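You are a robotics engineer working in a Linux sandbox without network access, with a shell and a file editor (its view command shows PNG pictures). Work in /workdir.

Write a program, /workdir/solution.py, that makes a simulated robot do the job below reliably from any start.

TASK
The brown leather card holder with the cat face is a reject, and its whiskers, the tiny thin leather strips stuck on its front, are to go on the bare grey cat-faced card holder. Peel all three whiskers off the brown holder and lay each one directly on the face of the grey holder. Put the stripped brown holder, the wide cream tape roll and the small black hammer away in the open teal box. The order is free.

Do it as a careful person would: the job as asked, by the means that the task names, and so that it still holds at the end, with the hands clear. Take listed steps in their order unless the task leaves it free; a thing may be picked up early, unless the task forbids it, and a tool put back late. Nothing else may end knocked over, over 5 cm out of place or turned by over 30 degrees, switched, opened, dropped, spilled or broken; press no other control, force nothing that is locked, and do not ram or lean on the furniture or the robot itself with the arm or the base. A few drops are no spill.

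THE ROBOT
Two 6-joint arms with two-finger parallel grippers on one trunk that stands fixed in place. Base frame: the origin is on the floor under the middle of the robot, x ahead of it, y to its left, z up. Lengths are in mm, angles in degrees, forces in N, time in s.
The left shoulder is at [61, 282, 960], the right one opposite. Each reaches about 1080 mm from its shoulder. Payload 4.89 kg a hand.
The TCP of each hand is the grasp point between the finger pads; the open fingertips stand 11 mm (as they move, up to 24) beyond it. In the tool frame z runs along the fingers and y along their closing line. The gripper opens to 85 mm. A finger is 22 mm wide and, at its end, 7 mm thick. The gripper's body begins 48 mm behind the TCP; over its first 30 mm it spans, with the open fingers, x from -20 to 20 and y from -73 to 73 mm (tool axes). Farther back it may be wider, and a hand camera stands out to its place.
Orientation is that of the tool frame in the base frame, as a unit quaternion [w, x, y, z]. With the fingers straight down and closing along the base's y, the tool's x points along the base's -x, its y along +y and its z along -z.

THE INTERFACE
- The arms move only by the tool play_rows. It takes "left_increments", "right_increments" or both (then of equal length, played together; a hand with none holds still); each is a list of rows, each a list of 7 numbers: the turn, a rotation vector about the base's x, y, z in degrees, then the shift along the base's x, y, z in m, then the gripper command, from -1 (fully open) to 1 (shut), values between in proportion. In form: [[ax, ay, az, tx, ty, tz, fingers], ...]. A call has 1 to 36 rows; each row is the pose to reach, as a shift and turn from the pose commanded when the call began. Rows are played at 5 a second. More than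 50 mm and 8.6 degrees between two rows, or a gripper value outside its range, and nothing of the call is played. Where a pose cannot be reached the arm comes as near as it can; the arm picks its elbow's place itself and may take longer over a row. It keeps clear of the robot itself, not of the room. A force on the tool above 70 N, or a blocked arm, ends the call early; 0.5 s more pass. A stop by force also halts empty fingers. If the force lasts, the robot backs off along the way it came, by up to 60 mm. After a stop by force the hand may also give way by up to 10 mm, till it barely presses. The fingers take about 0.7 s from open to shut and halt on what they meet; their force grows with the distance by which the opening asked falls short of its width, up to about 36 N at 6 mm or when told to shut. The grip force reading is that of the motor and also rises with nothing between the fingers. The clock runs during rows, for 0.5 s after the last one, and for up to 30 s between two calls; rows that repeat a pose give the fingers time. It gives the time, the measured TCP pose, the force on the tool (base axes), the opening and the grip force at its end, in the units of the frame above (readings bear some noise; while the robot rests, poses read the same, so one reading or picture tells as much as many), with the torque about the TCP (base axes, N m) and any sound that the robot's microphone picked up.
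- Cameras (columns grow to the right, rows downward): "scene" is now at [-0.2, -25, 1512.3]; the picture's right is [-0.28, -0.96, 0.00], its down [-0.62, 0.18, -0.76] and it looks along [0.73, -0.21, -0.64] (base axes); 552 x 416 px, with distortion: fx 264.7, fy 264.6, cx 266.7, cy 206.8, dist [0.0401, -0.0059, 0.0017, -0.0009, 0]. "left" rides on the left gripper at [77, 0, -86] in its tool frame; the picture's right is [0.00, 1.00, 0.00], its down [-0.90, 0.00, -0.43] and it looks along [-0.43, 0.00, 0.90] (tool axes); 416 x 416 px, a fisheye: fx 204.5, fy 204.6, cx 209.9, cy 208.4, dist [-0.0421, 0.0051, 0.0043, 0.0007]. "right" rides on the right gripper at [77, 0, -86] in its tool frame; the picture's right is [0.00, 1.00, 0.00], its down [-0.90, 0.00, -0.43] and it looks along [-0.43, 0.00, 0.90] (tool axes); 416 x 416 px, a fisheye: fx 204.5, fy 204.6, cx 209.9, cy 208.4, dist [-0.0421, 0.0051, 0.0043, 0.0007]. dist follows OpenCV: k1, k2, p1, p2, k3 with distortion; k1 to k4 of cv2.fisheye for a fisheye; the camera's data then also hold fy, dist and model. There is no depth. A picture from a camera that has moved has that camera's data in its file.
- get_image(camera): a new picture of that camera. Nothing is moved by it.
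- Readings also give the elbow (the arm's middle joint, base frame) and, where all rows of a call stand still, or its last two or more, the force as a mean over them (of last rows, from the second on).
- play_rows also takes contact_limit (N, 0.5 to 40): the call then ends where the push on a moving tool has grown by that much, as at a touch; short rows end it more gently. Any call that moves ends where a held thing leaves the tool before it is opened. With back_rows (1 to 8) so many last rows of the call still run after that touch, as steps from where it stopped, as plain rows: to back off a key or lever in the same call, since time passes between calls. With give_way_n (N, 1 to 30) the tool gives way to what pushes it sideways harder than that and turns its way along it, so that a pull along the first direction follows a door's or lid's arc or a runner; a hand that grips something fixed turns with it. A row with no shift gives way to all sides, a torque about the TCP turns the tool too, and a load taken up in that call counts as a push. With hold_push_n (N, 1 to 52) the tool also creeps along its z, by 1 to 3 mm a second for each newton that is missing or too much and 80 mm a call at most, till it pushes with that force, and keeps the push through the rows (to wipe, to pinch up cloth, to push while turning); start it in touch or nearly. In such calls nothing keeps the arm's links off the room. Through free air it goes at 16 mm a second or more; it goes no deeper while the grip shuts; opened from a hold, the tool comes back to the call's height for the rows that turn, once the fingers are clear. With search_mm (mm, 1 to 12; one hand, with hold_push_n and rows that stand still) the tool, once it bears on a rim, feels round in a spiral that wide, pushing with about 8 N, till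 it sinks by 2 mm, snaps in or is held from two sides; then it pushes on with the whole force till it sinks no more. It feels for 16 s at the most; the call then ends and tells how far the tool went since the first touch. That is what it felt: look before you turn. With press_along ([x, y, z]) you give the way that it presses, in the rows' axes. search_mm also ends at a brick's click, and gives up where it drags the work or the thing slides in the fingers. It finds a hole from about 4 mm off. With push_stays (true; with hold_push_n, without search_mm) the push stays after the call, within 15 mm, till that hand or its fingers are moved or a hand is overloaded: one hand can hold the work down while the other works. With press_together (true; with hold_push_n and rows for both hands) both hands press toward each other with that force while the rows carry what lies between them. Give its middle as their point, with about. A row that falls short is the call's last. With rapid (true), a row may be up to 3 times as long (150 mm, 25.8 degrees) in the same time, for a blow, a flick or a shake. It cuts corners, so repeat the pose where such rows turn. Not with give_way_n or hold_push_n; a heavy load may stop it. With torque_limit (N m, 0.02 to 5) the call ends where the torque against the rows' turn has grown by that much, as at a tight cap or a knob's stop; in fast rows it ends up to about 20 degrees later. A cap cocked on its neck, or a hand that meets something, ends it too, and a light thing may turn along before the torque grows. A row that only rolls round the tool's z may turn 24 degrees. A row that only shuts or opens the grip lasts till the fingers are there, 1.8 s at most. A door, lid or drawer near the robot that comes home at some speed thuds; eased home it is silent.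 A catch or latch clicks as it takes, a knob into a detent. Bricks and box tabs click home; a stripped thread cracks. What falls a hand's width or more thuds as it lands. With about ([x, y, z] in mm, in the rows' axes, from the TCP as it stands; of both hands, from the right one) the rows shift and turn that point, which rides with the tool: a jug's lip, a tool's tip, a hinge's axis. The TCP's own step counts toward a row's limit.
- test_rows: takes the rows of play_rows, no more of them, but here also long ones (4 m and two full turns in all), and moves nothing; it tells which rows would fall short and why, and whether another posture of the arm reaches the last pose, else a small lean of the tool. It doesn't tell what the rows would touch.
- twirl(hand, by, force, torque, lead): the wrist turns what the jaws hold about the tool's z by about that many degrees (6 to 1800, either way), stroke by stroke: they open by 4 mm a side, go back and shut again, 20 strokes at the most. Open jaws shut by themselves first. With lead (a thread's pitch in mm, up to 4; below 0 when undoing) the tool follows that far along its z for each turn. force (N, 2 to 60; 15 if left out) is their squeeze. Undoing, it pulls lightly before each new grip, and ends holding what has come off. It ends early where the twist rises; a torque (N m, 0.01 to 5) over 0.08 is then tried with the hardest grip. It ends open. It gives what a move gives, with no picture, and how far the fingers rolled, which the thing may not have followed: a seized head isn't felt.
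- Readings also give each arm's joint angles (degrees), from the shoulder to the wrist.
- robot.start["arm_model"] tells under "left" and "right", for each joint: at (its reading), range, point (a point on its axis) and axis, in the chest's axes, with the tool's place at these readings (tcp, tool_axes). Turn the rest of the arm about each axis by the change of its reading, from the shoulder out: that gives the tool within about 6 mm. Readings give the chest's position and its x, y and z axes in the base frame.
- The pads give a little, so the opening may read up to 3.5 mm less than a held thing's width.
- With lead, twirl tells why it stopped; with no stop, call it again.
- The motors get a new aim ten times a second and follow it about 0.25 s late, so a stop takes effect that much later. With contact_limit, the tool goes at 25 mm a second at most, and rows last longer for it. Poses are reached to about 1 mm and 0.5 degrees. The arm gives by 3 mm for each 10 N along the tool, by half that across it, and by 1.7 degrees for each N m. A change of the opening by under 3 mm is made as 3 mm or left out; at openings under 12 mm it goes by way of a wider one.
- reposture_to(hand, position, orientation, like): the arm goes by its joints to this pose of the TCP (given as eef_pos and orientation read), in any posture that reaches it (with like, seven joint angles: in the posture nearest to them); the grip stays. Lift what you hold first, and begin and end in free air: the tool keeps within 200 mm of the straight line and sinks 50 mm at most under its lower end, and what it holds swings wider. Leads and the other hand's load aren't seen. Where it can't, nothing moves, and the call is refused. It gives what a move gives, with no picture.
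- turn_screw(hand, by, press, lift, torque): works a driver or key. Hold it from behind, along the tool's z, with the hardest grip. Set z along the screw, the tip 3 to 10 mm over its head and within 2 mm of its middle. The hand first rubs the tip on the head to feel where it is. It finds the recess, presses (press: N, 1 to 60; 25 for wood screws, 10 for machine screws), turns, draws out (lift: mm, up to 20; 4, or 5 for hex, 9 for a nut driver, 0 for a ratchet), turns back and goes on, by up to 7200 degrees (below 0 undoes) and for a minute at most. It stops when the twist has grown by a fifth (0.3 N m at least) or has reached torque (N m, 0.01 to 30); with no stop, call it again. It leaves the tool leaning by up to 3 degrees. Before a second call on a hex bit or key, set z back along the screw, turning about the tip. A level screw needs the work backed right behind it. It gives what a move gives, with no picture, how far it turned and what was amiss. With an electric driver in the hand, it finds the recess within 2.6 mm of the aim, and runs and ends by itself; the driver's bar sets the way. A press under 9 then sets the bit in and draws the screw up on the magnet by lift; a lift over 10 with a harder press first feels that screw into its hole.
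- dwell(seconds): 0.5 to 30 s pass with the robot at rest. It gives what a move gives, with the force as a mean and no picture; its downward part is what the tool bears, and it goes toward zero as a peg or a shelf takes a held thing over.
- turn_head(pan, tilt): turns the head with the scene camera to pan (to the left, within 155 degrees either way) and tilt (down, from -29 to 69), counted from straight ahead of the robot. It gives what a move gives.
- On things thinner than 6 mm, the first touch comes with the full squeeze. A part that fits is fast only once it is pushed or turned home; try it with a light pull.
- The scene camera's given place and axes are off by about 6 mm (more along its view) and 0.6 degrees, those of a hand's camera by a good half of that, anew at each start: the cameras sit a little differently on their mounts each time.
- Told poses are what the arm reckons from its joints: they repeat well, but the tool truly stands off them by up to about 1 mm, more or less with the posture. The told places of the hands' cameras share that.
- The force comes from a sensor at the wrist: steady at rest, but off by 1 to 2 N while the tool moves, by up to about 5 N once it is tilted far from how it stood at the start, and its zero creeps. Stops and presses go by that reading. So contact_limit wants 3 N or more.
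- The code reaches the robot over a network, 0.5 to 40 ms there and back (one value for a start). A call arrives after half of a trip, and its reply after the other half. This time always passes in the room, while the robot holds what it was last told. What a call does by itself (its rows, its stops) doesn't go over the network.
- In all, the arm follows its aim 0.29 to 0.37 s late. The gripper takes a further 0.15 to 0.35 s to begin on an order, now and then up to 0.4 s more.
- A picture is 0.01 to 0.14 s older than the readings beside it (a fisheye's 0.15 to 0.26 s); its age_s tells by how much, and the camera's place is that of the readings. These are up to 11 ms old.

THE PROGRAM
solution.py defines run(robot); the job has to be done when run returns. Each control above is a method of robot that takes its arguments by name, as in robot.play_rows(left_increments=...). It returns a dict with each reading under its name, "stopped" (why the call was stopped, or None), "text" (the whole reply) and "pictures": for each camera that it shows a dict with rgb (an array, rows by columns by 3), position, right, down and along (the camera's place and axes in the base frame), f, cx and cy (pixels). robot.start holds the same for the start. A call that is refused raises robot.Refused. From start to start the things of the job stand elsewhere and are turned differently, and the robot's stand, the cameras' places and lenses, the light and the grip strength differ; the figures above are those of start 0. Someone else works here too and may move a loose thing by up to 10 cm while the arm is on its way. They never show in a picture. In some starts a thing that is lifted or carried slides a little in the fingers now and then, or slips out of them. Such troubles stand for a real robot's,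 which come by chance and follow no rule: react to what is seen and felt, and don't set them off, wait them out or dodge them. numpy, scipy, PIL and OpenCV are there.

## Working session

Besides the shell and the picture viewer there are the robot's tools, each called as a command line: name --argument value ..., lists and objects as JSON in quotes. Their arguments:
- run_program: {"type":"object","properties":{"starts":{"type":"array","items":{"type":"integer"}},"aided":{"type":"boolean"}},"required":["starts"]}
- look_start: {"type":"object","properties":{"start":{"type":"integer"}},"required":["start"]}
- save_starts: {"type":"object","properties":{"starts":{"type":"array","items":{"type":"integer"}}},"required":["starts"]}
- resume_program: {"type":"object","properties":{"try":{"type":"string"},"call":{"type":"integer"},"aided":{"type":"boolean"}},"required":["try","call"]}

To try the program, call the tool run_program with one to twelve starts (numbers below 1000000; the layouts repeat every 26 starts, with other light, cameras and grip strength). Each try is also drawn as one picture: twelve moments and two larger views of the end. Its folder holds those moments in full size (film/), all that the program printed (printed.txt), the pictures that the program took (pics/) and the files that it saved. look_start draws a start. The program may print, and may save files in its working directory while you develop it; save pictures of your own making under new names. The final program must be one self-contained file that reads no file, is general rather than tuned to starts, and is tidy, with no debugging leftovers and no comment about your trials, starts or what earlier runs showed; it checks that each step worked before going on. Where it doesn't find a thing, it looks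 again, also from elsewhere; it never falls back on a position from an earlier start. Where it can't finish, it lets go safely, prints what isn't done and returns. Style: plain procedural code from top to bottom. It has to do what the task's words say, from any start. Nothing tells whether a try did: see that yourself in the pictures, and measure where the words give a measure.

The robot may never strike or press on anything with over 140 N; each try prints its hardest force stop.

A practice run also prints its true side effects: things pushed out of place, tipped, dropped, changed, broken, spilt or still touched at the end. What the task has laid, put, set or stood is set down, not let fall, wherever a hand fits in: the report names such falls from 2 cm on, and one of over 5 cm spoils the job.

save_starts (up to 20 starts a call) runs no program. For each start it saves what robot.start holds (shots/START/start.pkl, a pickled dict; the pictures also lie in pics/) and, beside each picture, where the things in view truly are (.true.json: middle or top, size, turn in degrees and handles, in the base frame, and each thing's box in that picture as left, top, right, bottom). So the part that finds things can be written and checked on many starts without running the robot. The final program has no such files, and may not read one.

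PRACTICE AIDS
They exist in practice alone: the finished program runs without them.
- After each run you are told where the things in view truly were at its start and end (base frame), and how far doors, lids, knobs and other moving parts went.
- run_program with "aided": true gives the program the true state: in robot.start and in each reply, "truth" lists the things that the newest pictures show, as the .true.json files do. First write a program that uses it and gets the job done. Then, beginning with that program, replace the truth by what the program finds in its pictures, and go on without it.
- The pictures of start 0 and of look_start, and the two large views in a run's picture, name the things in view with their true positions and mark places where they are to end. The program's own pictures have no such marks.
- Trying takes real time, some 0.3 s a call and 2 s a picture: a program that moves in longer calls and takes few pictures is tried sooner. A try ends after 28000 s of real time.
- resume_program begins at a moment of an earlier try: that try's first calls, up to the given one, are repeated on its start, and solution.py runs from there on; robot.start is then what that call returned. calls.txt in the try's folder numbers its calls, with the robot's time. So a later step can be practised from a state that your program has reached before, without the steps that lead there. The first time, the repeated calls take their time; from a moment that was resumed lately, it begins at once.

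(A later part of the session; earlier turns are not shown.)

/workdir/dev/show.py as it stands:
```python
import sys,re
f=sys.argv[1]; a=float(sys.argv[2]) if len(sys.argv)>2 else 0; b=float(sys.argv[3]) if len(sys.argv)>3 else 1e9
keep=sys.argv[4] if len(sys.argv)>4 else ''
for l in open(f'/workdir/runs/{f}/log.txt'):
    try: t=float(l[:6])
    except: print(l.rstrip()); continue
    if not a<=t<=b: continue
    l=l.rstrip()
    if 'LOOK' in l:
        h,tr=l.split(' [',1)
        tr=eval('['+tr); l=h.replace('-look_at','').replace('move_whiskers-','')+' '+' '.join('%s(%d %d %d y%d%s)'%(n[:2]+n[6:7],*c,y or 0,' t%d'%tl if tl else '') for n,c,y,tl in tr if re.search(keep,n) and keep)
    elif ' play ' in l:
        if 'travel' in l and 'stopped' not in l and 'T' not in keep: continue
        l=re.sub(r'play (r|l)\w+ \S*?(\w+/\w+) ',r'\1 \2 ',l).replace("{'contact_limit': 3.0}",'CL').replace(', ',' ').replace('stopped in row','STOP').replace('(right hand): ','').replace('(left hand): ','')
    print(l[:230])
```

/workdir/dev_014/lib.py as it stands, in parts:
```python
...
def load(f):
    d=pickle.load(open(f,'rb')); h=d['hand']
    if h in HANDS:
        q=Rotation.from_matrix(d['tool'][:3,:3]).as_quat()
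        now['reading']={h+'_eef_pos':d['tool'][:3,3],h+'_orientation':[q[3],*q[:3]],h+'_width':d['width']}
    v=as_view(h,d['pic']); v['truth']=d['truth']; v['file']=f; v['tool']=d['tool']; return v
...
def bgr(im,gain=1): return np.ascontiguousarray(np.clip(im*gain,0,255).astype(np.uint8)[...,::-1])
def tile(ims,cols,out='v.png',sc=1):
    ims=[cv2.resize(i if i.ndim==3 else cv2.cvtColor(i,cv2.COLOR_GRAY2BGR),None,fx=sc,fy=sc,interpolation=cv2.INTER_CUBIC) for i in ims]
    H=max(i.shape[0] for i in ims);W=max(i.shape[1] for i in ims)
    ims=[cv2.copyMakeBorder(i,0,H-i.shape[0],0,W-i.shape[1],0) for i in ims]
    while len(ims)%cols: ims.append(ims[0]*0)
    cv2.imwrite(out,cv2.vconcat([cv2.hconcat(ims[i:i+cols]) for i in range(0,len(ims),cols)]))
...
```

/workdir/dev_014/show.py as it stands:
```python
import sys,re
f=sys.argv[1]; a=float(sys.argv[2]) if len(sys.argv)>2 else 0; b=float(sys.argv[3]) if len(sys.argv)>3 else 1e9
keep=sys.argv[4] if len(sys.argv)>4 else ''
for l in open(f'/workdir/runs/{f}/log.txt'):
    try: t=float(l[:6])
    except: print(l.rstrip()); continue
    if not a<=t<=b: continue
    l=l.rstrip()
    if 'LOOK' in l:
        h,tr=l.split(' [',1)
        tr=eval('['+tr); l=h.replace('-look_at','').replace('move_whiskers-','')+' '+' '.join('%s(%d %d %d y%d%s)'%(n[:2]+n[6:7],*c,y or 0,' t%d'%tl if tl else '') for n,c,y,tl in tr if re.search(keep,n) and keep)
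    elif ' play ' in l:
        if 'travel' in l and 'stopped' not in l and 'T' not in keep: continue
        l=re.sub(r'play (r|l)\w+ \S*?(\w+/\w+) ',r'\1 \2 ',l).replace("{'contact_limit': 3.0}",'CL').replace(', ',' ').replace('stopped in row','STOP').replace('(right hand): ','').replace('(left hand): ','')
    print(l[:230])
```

run_program --starts '[11,12,16,0]' --aided true

```text
start 11: the program ran to its end; ended at 258 s after 177 calls; force stops 0; side effects: none; picture: runs/018_start11/film.png
truly, at the start (base frame, mm): cat card holder middle [756.0, -49.0, 753.0], turned -59.0 degrees; brown cat holder middle [645.0, 79.0, 753.0], turned -45.0 degrees; double-sided tape roll middle [809.0, 108.0, 762.0], turned -45.0 degrees; small hammer middle [963.0, -214.0, 758.0], turned -68.0 degrees; leather offcut middle [534.0, 203.0, 752.0], turned -45.0 degrees; tape liner scrap middle [461.0, 225.0, 752.0], turned -45.0 degrees; leather offcut middle [518.0, 201.0, 752.0], turned -45.0 degrees; leather offcut middle [481.0, 209.0, 751.0], turned -45.0 degrees; thread wisp middle [459.0, 216.0, 750.0], turned -45.0 degrees; leather offcut middle [498.0, 188.0, 750.0], turned -45.0 degrees; folded leather liner sheet middle [720.0, 343.0, 759.0], its own corners [[481.0, 368.0, 758.0], [483.0, 365.0, 757.0], [699.0, 581.0, 757.0], [697.0, 583.0, 759.0]], 52% lying open; folded faux leather middle [732.0, 338.0, 758.0], its own corners [[600.0, 258.0, 761.0], [482.0, 364.0, 754.0], [699.0, 581.0, 755.0], [697.0, 583.0, 761.0]], 59% lying open; faux leather sheet middle [730.0, 342.0, 753.0], its own corners [[498.0, 373.0, 753.0], [757.0, 101.0, 753.0], [964.0, 316.0, 753.0], [702.0, 578.0, 753.0]], 100% lying open; faux leather sheet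 middle [731.0, 341.0, 751.0], its own corners [[498.0, 374.0, 751.0], [757.0, 97.0, 751.0], [966.0, 314.0, 751.0], [702.0, 578.0, 751.0]], 100% lying open
truly, at the end (base frame, mm): crooked brown whisker middle [646.0, 54.0, 756.0], turned 5.0 degrees; cat card holder middle [756.0, -49.0, 753.0], turned -59.0 degrees; brown whisker middle [622.0, 105.0, 756.0], turned -65.0 degrees; brown whisker middle [609.0, 91.0, 756.0], turned 159.0 degrees; brown cat holder middle [639.0, 86.0, 753.0], turned -43.0 degrees; gift box top [909.0, -11.0, 754.0], turned -45.0 degrees; double-sided tape roll middle [807.0, 108.0, 762.0], turned -40.0 degrees; small hammer middle [962.0, -215.0, 758.0], turned -68.0 degrees; brown nose middle [633.0, 81.0, 755.0], turned -43.0 degrees; leather offcut middle [522.0, 185.0, 752.0], turned -45.0 degrees; leather sliver middle [517.0, 188.0, 755.0], turned -45.0 degrees; leather offcut middle [534.0, 203.0, 752.0], turned -45.0 degrees; leather offcut middle [537.0, 214.0, 751.0], turned -45.0 degrees; leather sliver middle [489.0, 144.0, 750.0], turned -45.0 degrees; leather sliver middle [484.0, 151.0, 751.0], turned -45.0 degrees; leather offcut middle [518.0, 201.0, 752.0], turned -45.0 degrees
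truly, parts that move: table drawer slides from 0 (shut) to 280 (open) mm: 0 at the start, 0 to 0 on the way, 0 at the end
tape r 0s:(34 20 -18 t3 y-42)
hammer 0s:(-7 26 -20 t0 y-67)
brown  0s:(33 -22 -20 t0 y-45) LOST 11s z823 ): the held thing left the tool; th
tape r 0s:(35 20 -18 t3 y-41)
hammer 0s:(-7 27 -20 t0 y-68)
brown  0s:(33 -21 -20 t0 y-43)

start 12: the program ran to its end; ended at 273 s after 171 calls; force stops 0; side effects: none; picture: runs/018_start12/film.png
truly, at the start (base frame, mm): cat card holder middle [685.0, 22.0, 753.0], turned -59.0 degrees; brown cat holder middle [574.0, 150.0, 753.0], turned -45.0 degrees; double-sided tape roll middle [738.0, 178.0, 762.0], turned -45.0 degrees; small hammer middle [835.0, -199.0, 758.0], turned -75.0 degrees; folded leather liner sheet middle [649.0, 413.0, 759.0], its own corners [[411.0, 439.0, 758.0], [413.0, 436.0, 757.0], [628.0, 651.0, 757.0], [626.0, 654.0, 759.0]], 52% lying open; folded faux leather middle [662.0, 408.0, 758.0], its own corners [[529.0, 328.0, 761.0], [411.0, 434.0, 754.0], [628.0, 651.0, 755.0], [626.0, 654.0, 761.0]], 59% lying open; faux leather sheet middle [659.0, 413.0, 753.0], its own corners [[427.0, 444.0, 753.0], [687.0, 171.0, 753.0], [893.0, 387.0, 753.0], [631.0, 648.0, 753.0]], 100% lying open; faux leather sheet middle [660.0, 411.0, 751.0], its own corners [[427.0, 444.0, 751.0], [686.0, 167.0, 751.0], [895.0, 385.0, 751.0], [631.0, 648.0, 751.0]], 100% lying open; leather offcut middle [463.0, 274.0, 752.0], turned -45.0 degrees; leather offcut middle [447.0, 272.0, 752.0], turned -45.0 degrees; leather offcut middle [422.0, 315.0, 751.0], turned -45.0 degrees; leather offcut middle [451.0, 256.0, 752.0], turned -45.0 degrees; leather offcut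 middle [428.0, 258.0, 750.0], turned -45.0 degrees; leather offcut middle [410.0, 280.0, 751.0], turned -45.0 degrees; leather offcut middle [388.0, 307.0, 751.0], turned -45.0 degrees; tape liner scrap middle [390.0, 296.0, 752.0], turned -45.0 degrees
truly, at the end (base frame, mm): cat card holder middle [685.0, 22.0, 753.0], turned -59.0 degrees; brown cat holder middle [565.0, 151.0, 753.0], turned -35.0 degrees; double-sided tape roll middle [737.0, 179.0, 762.0], turned -42.0 degrees; small hammer middle [835.0, -199.0, 758.0], turned -75.0 degrees; leather offcut middle [451.0, 256.0, 752.0], turned -45.0 degrees; leather offcut middle [463.0, 274.0, 752.0], turned -45.0 degrees; leather offcut middle [466.0, 284.0, 751.0], turned -45.0 degrees; leather offcut middle [447.0, 272.0, 752.0], turned -45.0 degrees; leather sliver middle [414.0, 223.0, 750.0], turned -45.0 degrees; leather offcut middle [428.0, 258.0, 750.0], turned -45.0 degrees; leather offcut middle [410.0, 280.0, 751.0], turned -45.0 degrees; thread wisp middle [389.0, 287.0, 750.0], turned -45.0 degrees; leather offcut middle [422.0, 315.0, 751.0], turned -45.0 degrees; tape liner scrap middle [390.0, 296.0, 752.0], turned -45.0 degrees; leather offcut middle [388.0, 307.0, 751.0], turned -45.0 degrees; folded leather liner sheet middle [649.0, 413.0, 758.0], its own corners [[411.0, 439.0, 758.0], [413.0, 436.0, 757.0], [628.0, 651.0, 757.0], [626.0, 654.0, 759.0]], 52% lying open
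truly, parts that move: table drawer slides from 0 (shut) to 280 (open) mm: 0 at the start, 0 to 0 on the way, 0 at the end
tape r 0s:(35 20 -18 t3 y-44) 13s:(34 20 -24 t0 y-43)
hammer 0s:(1 -4 -19 t0 y-75)
brown  0s:(34 -22 -20 t0 y-45)
tape r 0s:(35 20 -18 t3 y-43)
hammer 0s:(1 -3 -20 t0 y-75)
brown  0s:(34 -23 -19 t0 y-45) LOST 2s z867 ): the held thing left the tool; th

start 16: the program ran to its end; ended at 249 s after 146 calls; force stops 0; side effects: none; picture: runs/018_start16/film.png
truly, at the start (base frame, mm): cat card holder middle [650.0, 57.0, 753.0], turned -59.0 degrees; brown cat holder middle [538.0, 185.0, 753.0], turned -45.0 degrees; double-sided tape roll middle [703.0, 214.0, 762.0], turned -45.0 degrees; small hammer middle [824.0, -154.0, 758.0], turned -91.0 degrees; folded leather liner sheet middle [614.0, 449.0, 759.0], its own corners [[375.0, 475.0, 758.0], [377.0, 471.0, 757.0], [593.0, 687.0, 757.0], [591.0, 689.0, 759.0]], 52% lying open; folded faux leather middle [626.0, 444.0, 758.0], its own corners [[494.0, 364.0, 761.0], [376.0, 470.0, 754.0], [593.0, 687.0, 755.0], [590.0, 689.0, 761.0]], 59% lying open; faux leather sheet middle [624.0, 448.0, 753.0], its own corners [[391.0, 479.0, 753.0], [651.0, 207.0, 753.0], [858.0, 422.0, 753.0], [596.0, 684.0, 753.0]], 100% lying open; faux leather sheet middle [625.0, 447.0, 751.0], its own corners [[392.0, 480.0, 751.0], [651.0, 203.0, 751.0], [859.0, 420.0, 751.0], [596.0, 684.0, 751.0]], 100% lying open; leather offcut middle [428.0, 309.0, 752.0], turned -45.0 degrees; leather offcut middle [412.0, 307.0, 752.0], turned -45.0 degrees; leather offcut middle [416.0, 291.0, 752.0], turned -45.0 degrees; leather offcut middle [386.0, 351.0, 751.0], turned -45.0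 degrees; leather offcut middle [392.0, 294.0, 750.0], turned -45.0 degrees; leather offcut middle [375.0, 315.0, 751.0], turned -45.0 degrees; leather offcut middle [353.0, 342.0, 751.0], turned -45.0 degrees; tape liner scrap middle [355.0, 331.0, 752.0], turned -45.0 degrees
truly, at the end (base frame, mm): cat card holder middle [650.0, 57.0, 753.0], turned -59.0 degrees; brown cat holder middle [525.0, 186.0, 753.0], turned -37.0 degrees; double-sided tape roll middle [703.0, 215.0, 762.0], turned -43.0 degrees; small hammer middle [824.0, -153.0, 758.0], turned -91.0 degrees; leather offcut middle [416.0, 291.0, 752.0], turned -45.0 degrees; leather offcut middle [428.0, 309.0, 752.0], turned -45.0 degrees; leather sliver middle [378.0, 258.0, 750.0], turned -45.0 degrees; leather offcut middle [412.0, 307.0, 752.0], turned -45.0 degrees; leather offcut middle [431.0, 320.0, 751.0], turned -45.0 degrees; leather offcut middle [392.0, 294.0, 750.0], turned -45.0 degrees; leather offcut middle [375.0, 315.0, 751.0], turned -45.0 degrees; thread wisp middle [353.0, 322.0, 750.0], turned -45.0 degrees; leather offcut middle [386.0, 351.0, 751.0], turned -45.0 degrees; tape liner scrap middle [355.0, 331.0, 752.0], turned -45.0 degrees; leather offcut middle [353.0, 342.0, 751.0], turned -45.0 degrees; folded leather liner sheet middle [614.0, 449.0, 758.0], its own corners [[375.0, 475.0, 758.0], [377.0, 471.0, 757.0], [593.0, 687.0, 757.0], [591.0, 689.0, 759.0]], 52% lying open
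truly, parts that move: table drawer slides from 0 (shut) to 280 (open) mm: 0 at the start, 0 to 0 on the way, 0 at the end
tape r 0s:(34 20 -18 t3 y-44)
hammer 0s:(-1 -14 -20 t0 y-91)
brown  0s:(34 -23 -21 t0 y-45) LOST 11s z815 ): the held thing left the tool; th
tape r 0s:(35 20 -18 t3 y-43) 4s:(34 19 -24 t0 y-43)
hammer LOST 44s z803 ): the held thing left the tool; th
brown  LOST 68s z798 ): the held thing left the tool; th

start 0: the program ran to its end; ended at 264 s after 151 calls; force stops 0; side effects: none; picture: runs/018_start0/film.png
truly, at the start (base frame, mm): cat card holder middle [720.0, -13.0, 753.0], turned -59.0 degrees; brown cat holder middle [609.0, 114.0, 753.0], turned -45.0 degrees; double-sided tape roll middle [773.0, 143.0, 762.0], turned -45.0 degrees; small hammer middle [910.0, -201.0, 758.0], turned -134.0 degrees; folded leather liner sheet middle [684.0, 378.0, 759.0], its own corners [[446.0, 404.0, 758.0], [448.0, 400.0, 757.0], [664.0, 616.0, 757.0], [661.0, 619.0, 759.0]], 52% lying open; folded faux leather middle [697.0, 373.0, 758.0], its own corners [[565.0, 293.0, 761.0], [447.0, 399.0, 754.0], [664.0, 616.0, 755.0], [661.0, 619.0, 761.0]], 59% lying open; faux leather sheet middle [695.0, 377.0, 753.0], its own corners [[462.0, 408.0, 753.0], [722.0, 136.0, 753.0], [928.0, 352.0, 753.0], [667.0, 613.0, 753.0]], 100% lying open; faux leather sheet middle [695.0, 376.0, 751.0], its own corners [[463.0, 409.0, 751.0], [722.0, 132.0, 751.0], [930.0, 350.0, 751.0], [667.0, 613.0, 751.0]], 100% lying open; leather offcut middle [502.0, 249.0, 751.0], turned -45.0 degrees; leather offcut middle [498.0, 238.0, 752.0], turned -45.0 degrees; leather offcut middle [483.0, 236.0, 752.0], turned -45.0 degrees;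 leather offcut middle [487.0, 220.0, 752.0], turned -45.0 degrees; leather offcut middle [457.0, 280.0, 751.0], turned -45.0 degrees; leather offcut middle [463.0, 223.0, 750.0], turned -45.0 degrees; leather offcut middle [445.0, 244.0, 751.0], turned -45.0 degrees; tape liner scrap middle [431.0, 245.0, 752.0], turned -45.0 degrees
truly, at the end (base frame, mm): cat card holder middle [720.0, -13.0, 753.0], turned -59.0 degrees; brown cat holder middle [608.0, 114.0, 753.0], turned -44.0 degrees; double-sided tape roll middle [771.0, 142.0, 762.0], turned -42.0 degrees; small hammer middle [977.0, -235.0, 758.0], turned -117.0 degrees; leather offcut middle [487.0, 220.0, 752.0], turned -45.0 degrees; leather offcut middle [498.0, 238.0, 752.0], turned -45.0 degrees; leather offcut middle [502.0, 249.0, 751.0], turned -45.0 degrees; leather offcut middle [483.0, 236.0, 752.0], turned -45.0 degrees; leather sliver middle [449.0, 187.0, 750.0], turned -45.0 degrees; leather offcut middle [463.0, 223.0, 750.0], turned -45.0 degrees; leather offcut middle [445.0, 244.0, 751.0], turned -45.0 degrees; thread wisp middle [424.0, 251.0, 750.0], turned -45.0 degrees; leather offcut middle [457.0, 280.0, 751.0], turned -45.0 degrees; leather sliver middle [418.0, 247.0, 751.0], turned -45.0 degrees; tape liner scrap middle [425.0, 261.0, 752.0], turned -45.0 degrees; leather offcut middle [424.0, 271.0, 751.0], turned -45.0 degrees
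truly, parts that move: table drawer slides from 0 (shut) to 280 (open) mm: 0 at the start, 0 to 0 on the way, 0 at the end; rivet press ram slides from 0 (shut) to 26 (open) mm: -0 at the start, -0 to -0 on the way, -0 at the end
tape r 0s:(35 19 -18 t3 y-45) 6s:(35 20 -14 t0 y-44)
hammer LOST 42s z838 
brown  0s:(35 -24 -19 t0 y-45)
tape r 0s:(36 20 -18 t3 y-43)
hammer 0s:(-6 -13 -19 t0 y-118)
brown  0s:(35 -23 -20 t0 y-45) LOST 4s z797 ): the held thing left the tool; th
```

```bash
cd /workdir && python3 dev/show.py 017_start16 70 270 'whi|cat c' | grep -v "spot\|still\|calib" | grep "LOOK.*\(grey\|dropped\|take\)\|TROUBLE\|touch\|set_fing\|strips" | sed -E 's/ T \[[^]]*\]//; s/tilt 0 //' | cut -c1-190 | head -48
```

```text
  73.5 TROUBLE stopped in row 13 (right hand): the held thing left the tool; the commanded pose is now the measured one
  83.3 r recover/touch 16 CL [546.3 152.7 778.8] goal [546.2 152.9 775.2] F [0.0 -0.3 1.4] w 21.6 STOP 16 the force on the tool change
  85.6 r release/set_fingers 6  [546.3 152.7 778.8] goal [546.3 152.7 778.8] F [-0.2 -0.2 0.1] w 32.4
  89.9 LOOK 13_s-whiskers_on_grey-locate-follow car(650 57 753 y-59) brw(524 204 756 y-66) brw(510 190 756 y158)
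  89.9   strips []
 105.7   strips ['(-25.0 3.2 4.5 y159)', '(-25.2 -17.2 4.5 y-158)']
 113.8 LOOK 18_take_whisker-look_past car(650 57 753 y-59) brw(524 204 756 y-66) brw(510 190 756 y158)
 117.4 r take_whisker/touch 11 CL [507.2 184.7 778.4] goal [507.5 184.9 769.2] F [0.1 -0.3 1.3] w 36.4 STOP 8 the force on the tool changed
 121.3 r take_whisker/set_fingers 6  [507.0 184.7 778.8] goal [507.2 184.7 779.3] F [0.0 -0.2 0.0] w 26.0
 129.1 r lay_whisker/touch 8 CL [609.7 62.7 779.0] goal [609.4 62.7 773.7] F [0.1 -1.0 1.0] w 26.0 STOP 7 the force on the tool changed
 132.2 r release/set_fingers 6  [610.0 62.8 779.9] goal [609.7 62.7 779.8] F [0.4 -0.6 0.3] w 35.2
 137.2 LOOK 20_s-whiskers_on_grey-locate-follow car(650 57 753 y-59) brw(523 204 756 y-66) brw(614 67 756 y135)
 137.2   strips ['(-28.3 -27.0 4.5 y-166)', '(-30.6 23.5 4.5 y180)']
 144.3 LOOK 21_take_whisker-look_past car(650 57 753 y-59) brw(523 204 756 y-66) brw(614 67 756 y135)
 147.9 r take_whisker/touch 11 CL [519.7 203.8 778.6] goal [519.9 203.6 769.2] F [-0.4 0.0 0.7] w 36.0 STOP 8 the force on the tool changed
 151.6 r take_whisker/set_fingers 6  [519.8 203.9 779.2] goal [519.7 203.8 779.5] F [-0.4 -0.1 -0.1] w 26.0
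 159.4 r lay_whisker/touch 8 CL [631.6 79.0 779.1] goal [631.3 78.8 773.7] F [0.4 -0.4 1.7] w 26.0 STOP 6 the force on the tool changed
 162.4 r release/set_fingers 6  [631.5 79.0 780.1] goal [631.6 79.0 779.9] F [-0.1 -0.2 0.2] w 35.2
 167.7 LOOK 23_s-whiskers_on_grey-locate-follow car(650 57 753 y-59) brw(635 81 756 y-59) brw(614 67 756 y135)
 167.7   strips ['(-27.0 -0.1 4.5 y179)', '(-28.2 -26.5 4.5 y-166)']
 171.6 LOOK 24_dropped_whiskers car(650 57 753 y-59) brw(635 81 756 y-59) brw(614 67 756 y135)
 171.6   strips ['(613.1 66.7 0.0 y134)', '(638.1 78.5 0.0 y120)']
 175.9 LOOK 25_dropped_whiskers car(650 57 753 y-59) brw(635 81 756 y-59) brw(614 67 756 y135)
 175.9   strips []
 179.9 LOOK 26_dropped_whiskers car(650 57 753 y-59) brw(635 81 756 y-59) brw(614 67 756 y135)
 179.9   strips ['(611.3 69.3 0.0 y134)', '(635.6 82.1 0.0 y121)']
 184.7 LOOK 27_dropped_whiskers car(650 57 753 y-59) brw(635 81 756 y-59) brw(614 67 756 y135)
 184.7   strips ['(635.6 77.3 0.0 y120)', '(655.0 93.3 0.0 y118)']
 190.2 LOOK 28_dropped_whiskers car(650 57 753 y-59) brw(635 81 756 y-59) brw(614 67 756 y135)
 190.2   strips ['(634.8 80.0 0.0 y120)', '(655.1 93.9 0.0 y119)', '(615.0 62.8 0.0 y139)']
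 197.4 r take_whisker/touch 11 CL [655.1 95.1 777.6] goal [655.4 95.5 770.2] tilt 3 F [0.1 -0.2 0.9] w 36.8 STOP 9 the force on the tool changed
 200.5 r take_whisker/set_fingers 6  [655.1 95.3 780.3] goal [655.1 95.1 778.5] tilt 3 F [0.3 -0.6 3.4] w 20.8
 200.5 TROUBLE the whisker is not between the fingers
 201.6 r recover/touch 1 CL [655.2 95.5 780.5] goal [655.4 95.5 777.2] tilt 3 F [0.2 0.2 1.4] w 20.8 STOP 1 the force on the tool changed
 203.9 r release/set_fingers 6  [655.3 94.3 779.7] goal [655.2 95.5 780.5] tilt 3 F [0.4 0.2 -0.2] w 32.0
 207.8 LOOK 29_s-whiskers_on_grey-locate-follow car(648 63 753 y-56) brw(631 87 756 y-55) brw(611 72 756 y141)
 207.8   strips ['(-30.9 -26.4 4.5 y-165)', '(-29.5 -0.2 4.5 y180)']
 226.9   strips []
 234.8 LOOK 34_dropped_whiskers car(648 63 753 y-56) brw(631 87 756 y-55) brw(611 72 756 y141)
 234.8   strips ['(610.1 72.0 0.0 y140)', '(633.5 85.6 0.0 y124)']
 239.5 LOOK 35_dropped_whiskers car(648 63 753 y-56) brw(631 87 756 y-55) brw(611 72 756 y141)
 239.5   strips []
 243.3 LOOK 36_dropped_whiskers car(648 63 753 y-56) brw(631 87 756 y-55) brw(611 72 756 y141)
 243.3   strips ['(607.1 74.3 0.0 y139)', '(631.8 86.4 0.0 y122)']
 247.6 LOOK 37_dropped_whiskers car(648 63 753 y-56) brw(631 87 756 y-55) brw(611 72 756 y141)
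 247.6   strips ['(630.7 83.0 0.0 y123)', '(655.0 92.7 0.0 y119)']
 252.0 LOOK 38_dropped_whiskers car(648 63 753 y-56) brw(631 87 756 y-55) brw(611 72 756 y141)
 252.0   strips ['(630.8 86.4 0.0 y124)', '(654.3 95.9 0.0 y122)', '(614.1 67.3 0.0 y145)']
```

```bash
cd /workdir && cat dev/mont.py | head -20; python3 - <<'EOF'
exec(open('/workdir/dev/lib.py').read())
ims=[]
for f in ('runs/017_start0/23_*','runs/017_start0/25_*','runs/017_start11/25_*','runs/017_start11/26_*','runs/017_start12/2[3]_*','runs/017_start12/2[4]_*'):
    f=sorted(glob.glob(f))[0]; v=load(f); print(f); ims.append(bgr(v['rgb']))
tile(ims,3)
EOF
```

```text
import sys,pickle,cv2,numpy as np
def mont(files,out='v.png',sc=2,cols=2,crop=None):
    ims=[]
    for f in files:
        im=pickle.load(open(f,'rb'))['pic']['rgb'][:,:,::-1] if f.endswith('pkl') else cv2.imread(f)
        if crop: im=im[crop[1]:crop[3],crop[0]:crop[2]]
        im=cv2.resize(np.ascontiguousarray(im),None,fx=sc,fy=sc,interpolation=cv2.INTER_CUBIC)
        cv2.putText(im,f.split('/')[-1],(5,20),0,0.6,(0,0,255),2)
        ims.append(im)
    H=max(i.shape[0] for i in ims);W=max(i.shape[1] for i in ims)
    ims=[cv2.copyMakeBorder(i,0,H-i.shape[0],0,W-i.shape[1],0) for i in ims]
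    while len(ims)%cols: ims.append(ims[0]*0)
    cv2.imwrite(out,cv2.vconcat([cv2.hconcat(ims[i:i+cols]) for i in range(0,len(ims),cols)]))
if __name__=='__main__':
    a=sys.argv
    mont(a[4:],a[1],float(a[2]),int(a[3]))
runs/017_start0/23_put_away-lower_into_box-look_past.pkl
runs/017_start0/25_put_away-follow-look_at.pkl
runs/017_start11/25_put_away-follow-look_at.pkl
runs/017_start11/26_put_away-follow-look_at.pkl
runs/017_start12/23_put_away-follow-look_at.pkl
runs/017_start12/24_put_away-follow-look_at.pkl
```

View /workdir/v.png

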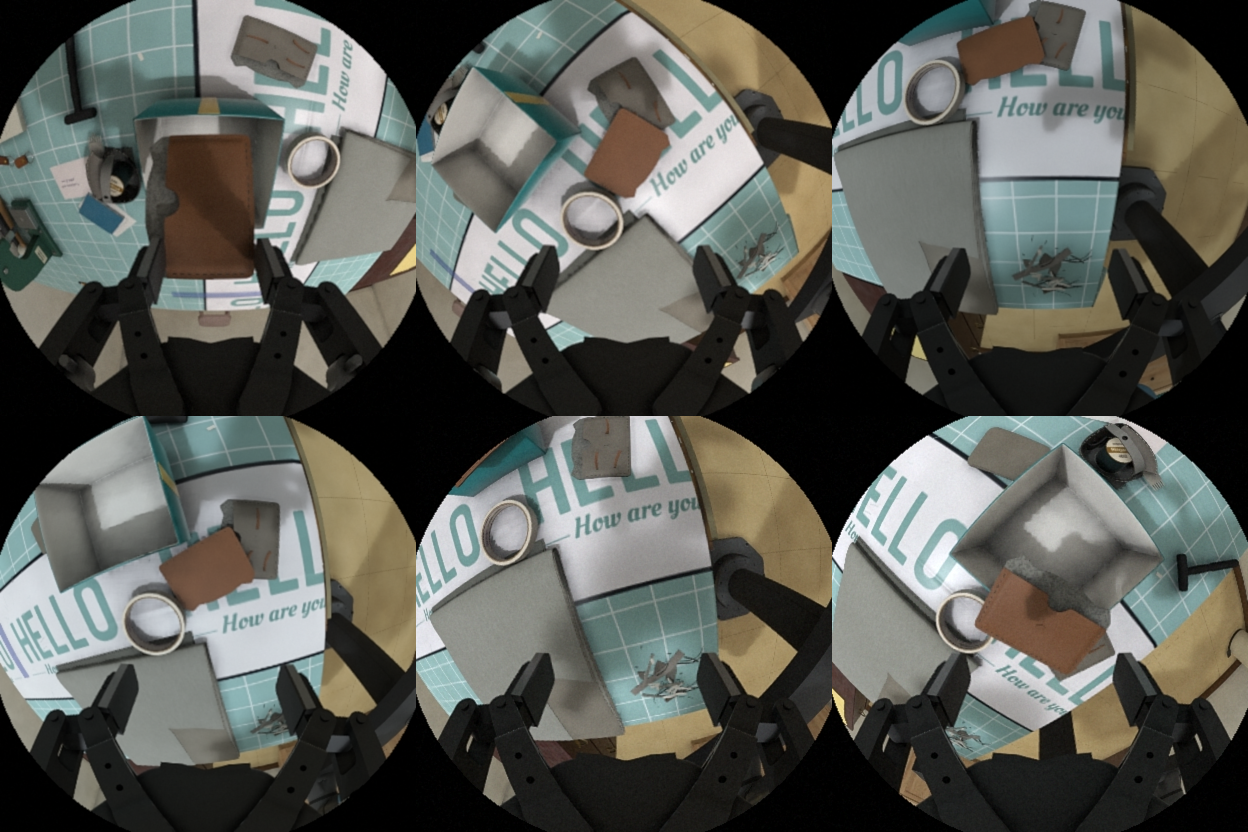

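```bash
cd /workdir && python3 dev/show.py 017_start16 60 700 'crook' | grep LOOK | grep "cr" | cut -c1-120 | head -12; python3 dev/show.py 017_start16 64 76 'T' | cut -c1-170; python3 - <<'EOF'
exec(open('/workdir/dev/lib.py').read())
ims=[]
for f in ('13_*','20_*','27_*'):
    f=sorted(glob.glob('runs/017_start16/'+f))[0]; v=load(f); print(f); ims.append(bgr(v['rgb']))
tile(ims,3)
EOF
```

```text
  61.1 LOOK 12_take_whisker-look_past crd(544 153 756 y3)
  89.9 LOOK 13_s-whiskers_on_grey-locate-follow crd(654 94 753 y-63)
  93.0 LOOK 14_-whiskers_on_brown-locate-follow crd(654 94 753 y-63)
 113.8 LOOK 18_take_whisker-look_past crd(654 94 753 y-63)
 125.8 LOOK 19_lay_whisker-look_past crd(654 94 753 y-63)
 137.2 LOOK 20_s-whiskers_on_grey-locate-follow crd(654 94 753 y-63)
 156.0 LOOK 22_lay_whisker-look_past crd(654 94 753 y-63)
 167.7 LOOK 23_s-whiskers_on_grey-locate-follow crd(654 94 753 y-63)
 171.6 LOOK 24_dropped_whiskers crd(654 94 753 y-63)
 179.9 LOOK 26_dropped_whiskers crd(654 94 753 y-63)
 184.7 LOOK 27_dropped_whiskers crd(654 94 753 y-63)
 190.2 LOOK 28_dropped_whiskers crd(654 94 753 y-63)
  64.7 r take_whisker/touch 11 CL [546.3 152.9 777.8] goal [546.2 152.9 768.2] tilt 0 F [-0.3 -0.8 0.9] T [0.11 -0.04 0.0] w 36.4 STOP 7 the force on the tool changed
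  65.5 r move_whiskers/take_whisker 1  [546.1 152.8 778.8] goal [546.3 152.9 778.7] tilt 0 F [0.0 -0.8 -0.3] T [0.12 -0.01 0.0] w 36.4
  68.3 r take_whisker/set_fingers 6  [546.0 152.8 778.9] goal [546.3 152.9 778.7] tilt 0 F [0.0 -0.7 -0.1] T [0.1 0.0 0.0] w 26.0
  70.2 r move_whiskers/take_whisker 6  [546.3 152.7 788.5] goal [546.3 152.9 788.7] tilt 0 F [0.4 -0.9 0.0] T [0.13 0.06 -0.02] w 26.0
  73.5 r look_past/travel 14  [668.9 90.0 813.8] goal [668.6 90.2 813.7] tilt 0 F [0.0 -0.6 -0.2] T [0.09 0.0 0.0] w 15.6 STOP 13 the held thing left the tool
  73.5 TROUBLE stopped in row 13 (right hand): the held thing left the tool; the commanded pose is now the measured one
runs/017_start16/13_s-whiskers_on_grey-locate-follow-look_at.pkl
runs/017_start16/20_s-whiskers_on_grey-locate-follow-look_at.pkl
runs/017_start16/27_move_whiskers-dropped_whiskers-look_at.pkl
```

View /workdir/v.png

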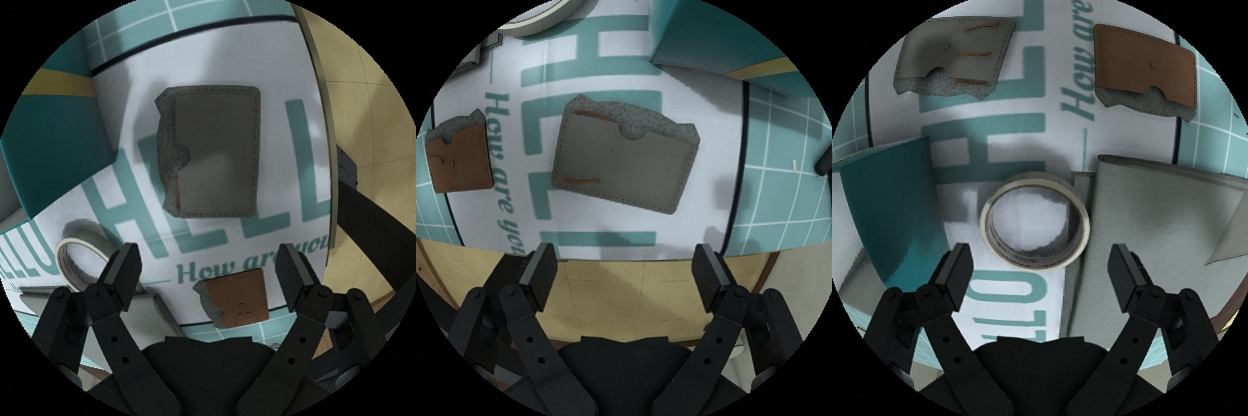

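```bash
cd /workdir && python3 - <<'EOF'
import glob,re,numpy as np,json,pickle,collections
for run in sorted(glob.glob('runs/01[2347]_*')):
    last={}; seen=set()
    for l in open(run+'/log.txt'):
        if 'LOOK' not in l or ' [' not in l: continue
        h,tr=l.split(' [',1); tr=eval('['+tr)
        for n,c,y,t in tr:
            if 'whi' in n or 'crook' in n: continue
            if n in last and n not in seen and np.hypot(*(np.array(c[:2])-last[n][0][:2]))>6:
                seen.add(n)
                if c[2]<765 and not ('lower_into' in h or 'put_away-locate' in h): print(run[5:],n,last[n][0],c,last[n][1][:40],'->',h[:48])
            last[n]=(np.array(c),h)
C=collections.Counter()
for f in glob.glob('runs/017_start4/*.pkl'):
    for t in pickle.load(open(f,'rb'))['truth'] or []: C[t['name']]+=1
print([k for k in C if any(w in k for w in ('nose','cat','whisk','eye'))])
EOF
```

```text
012_start2 double-si [738.  37. 762.] [742.0, 30.0, 762.0]  182.4 LOOK 30_move_whiskers-dropped_whi ->  199.2 LOOK 31_s-whiskers_on_grey-locate-follow-Traceback (most recent call last):
  File "<stdin>", line 4, in <module>
FileNotFoundError: [Errno 2] No such file or directory: 'runs/013_start10/log.txt'
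```

```bash
cd /workdir && python3 - <<'EOF'
import glob,re,numpy as np,json,pickle,collections,os
for run in sorted(glob.glob('runs/01[24-8]_*')):
    last={}; seen=set()
    for l in open(run+'/log.txt'):
        if 'LOOK' not in l or ' [' not in l: continue
        h,tr=l.split(' [',1); tr=eval('['+tr)
        for n,c,y,t in tr:
            if 'whi' in n or 'crook' in n or n=='brown whi': continue
            if n in last and n not in seen and np.hypot(*(np.array(c[:2])-last[n][0][:2]))>12:
                seen.add(n)
                if (c[2]<765 or 'gift' in n) and not ('lower_into' in h or 'put_away-locate' in h): print(run[5:],n,last[n][0],c,last[n][1][:40],'->',h[:48])
            last[n]=(np.array(c),h)
C=collections.Counter()
for f in glob.glob('runs/017_start4/*.pkl'):
    for t in pickle.load(open(f,'rb'))['truth'] or []: C[t['name']]+=1
print([k for k in C if any(w in k for w in ('nose','cat','whisk','eye'))])
EOF
```

```text
012_start2 gift box [838. -81. 798.] [856.0, -108.0, 798.0]  441.2 LOOK 71_move_whiskers-dropped_whi ->  490.2 LOOK 72_move_whiskers-lay_whisker-look_pa
014_start12 double-si [738. 178. 762.] [766.0, 142.0, 759.0]  258.2 LOOK 33_put_away-take ->  274.1 LOOK 34_put_away-follow-look_at
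014_start7 small ham [ 876. -359.  758.] [947.0, -396.0, 758.0]  249.2 LOOK 29_put_away-locate-follow-lo ->  260.4 LOOK 30_put_away-take
015_start1 brown cat [538. -27. 753.] [530.0, -77.0, 753.0]   36.2 LOOK 06_get_bearings-locate-follo ->  158.0 LOOK 12_whiskers_on_brown-locate-follow-l
015_start14 brown cat [503.   8. 753.] [516.0, 20.0, 753.0]   37.5 LOOK 06_get_bearings-locate-follo ->  113.1 LOOK 10_look_at
015_start5 brown cat [645.  79. 753.] [653.0, 99.0, 753.0]   33.4 LOOK 06_get_bearings-locate-follo ->  190.7 LOOK 14_whiskers_on_brown-locate-follow-l
015_start9 brown cat [538.  44. 753.] [662.0, -45.0, 758.0]   36.0 LOOK 06_get_bearings-locate-follo ->  127.2 LOOK 12_look_at
017_start11 brown cat [645.  76. 753.] [780.0, 14.0, 754.0]  170.3 LOOK 24_put_away-take ->  196.5 LOOK 25_put_away-follow-look_at
018_start0 small ham [ 910. -201.  758.] [977.0, -235.0, 758.0]   84.4 LOOK 09_locate-follow-look_at ->   96.1 LOOK 10_take
['crooked brown whisker', 'cat card holder', 'brown whisker', 'brown cat holder', 'leather nose', 'brown nose']
```

```bash
cd /workdir && python3 - <<'EOF'
exec(open('/workdir/dev/lib.py').read())
done=set()
for f in sorted(glob.glob('runs/017_start4/*.pkl')):
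    d=pickle.load(open(f,'rb'))
    for t in d['truth'] or []:
        if t['name'] in ('leather nose','brown nose','cat card holder','brown cat holder','double-sided tape roll','small hammer','crooked brown whisker') and t['name'] not in done: done.add(t['name']); print(t)
EOF
grep -c . runs/017_start0/log.txt; python3 dev/show.py 017_start0 380 480 'ham' | grep "LOOK\|TROUB" | cut -c1-100 | head
```

```text
{'name': 'crooked brown whisker', 'centre': [615.0, 11.0, 756.0], 'size': [26.0, 5.0, 3.0], 'yaw': 3.0, 'tilt': 0, 'foot_top_z': [754.0, 758.0]}
{'name': 'cat card holder', 'centre': [720.0, -84.0, 753.0], 'size': [102.0, 75.0, 7.0], 'yaw': -59.0, 'tilt': 0, 'foot_top_z': [750.0, 757.0]}
{'name': 'brown cat holder', 'centre': [609.0, 43.0, 753.0], 'size': [102.0, 75.0, 7.0], 'yaw': -45.0, 'tilt': 0, 'foot_top_z': [750.0, 757.0]}
{'name': 'double-sided tape roll', 'centre': [773.0, 72.0, 762.0], 'size': [88.0, 88.0, 19.0], 'yaw': -45.0, 'tilt': 3, 'foot_top_z': [750.0, 774.0]}
{'name': 'small hammer', 'centre': [944.0, -326.0, 758.0], 'size': [160.0, 55.0, 17.0], 'yaw': -111.0, 'tilt': 0, 'foot_top_z': [749.0, 767.0]}
{'name': 'leather nose', 'centre': [714.0, -88.0, 755.0], 'size': [9.0, 8.0, 1.0], 'yaw': -59.0, 'tilt': 0, 'foot_top_z': [754.0, 755.0]}
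{'name': 'brown nose', 'centre': [604.0, 38.0, 755.0], 'size': [9.0, 8.0, 1.0], 'yaw': -45.0, 'tilt': 0, 'foot_top_z': [754.0, 755.0]}
448
 389.4 LOOK 65_put_away-take-locate-follow smh(910 -201 758 y-134)
 392.0 LOOK 66_put_away-take-locate-follow smh(910 -201 758 y-134)
 400.4 LOOK 67_put_away-take smh(910 -201 758 y-134)
 416.0 LOOK 68_put_away-lower_into_box-look_past smh(906 -7 921 y0 t39)
 430.2 LOOK 69_put_away-locate-follow smh(892 24 817 y0 t30)
 434.4 LOOK 70_put_away-locate-follow smh(892 24 817 y0 t30)
 437.8 LOOK 71_s-whiskers_on_grey-locate-follow smh(892 24 817 y0 t30)
 448.6 LOOK 72_s-whiskers_on_grey-locate-follow smh(892 24 817 y0 t30)
 451.8 LOOK 73_whiskers-whiskers_on_grey-locate smh(892 24 817 y0 t30)
 454.9 LOOK 74_s-whiskers_on_grey-locate-follow smh(892 24 817 y0 t30)
```

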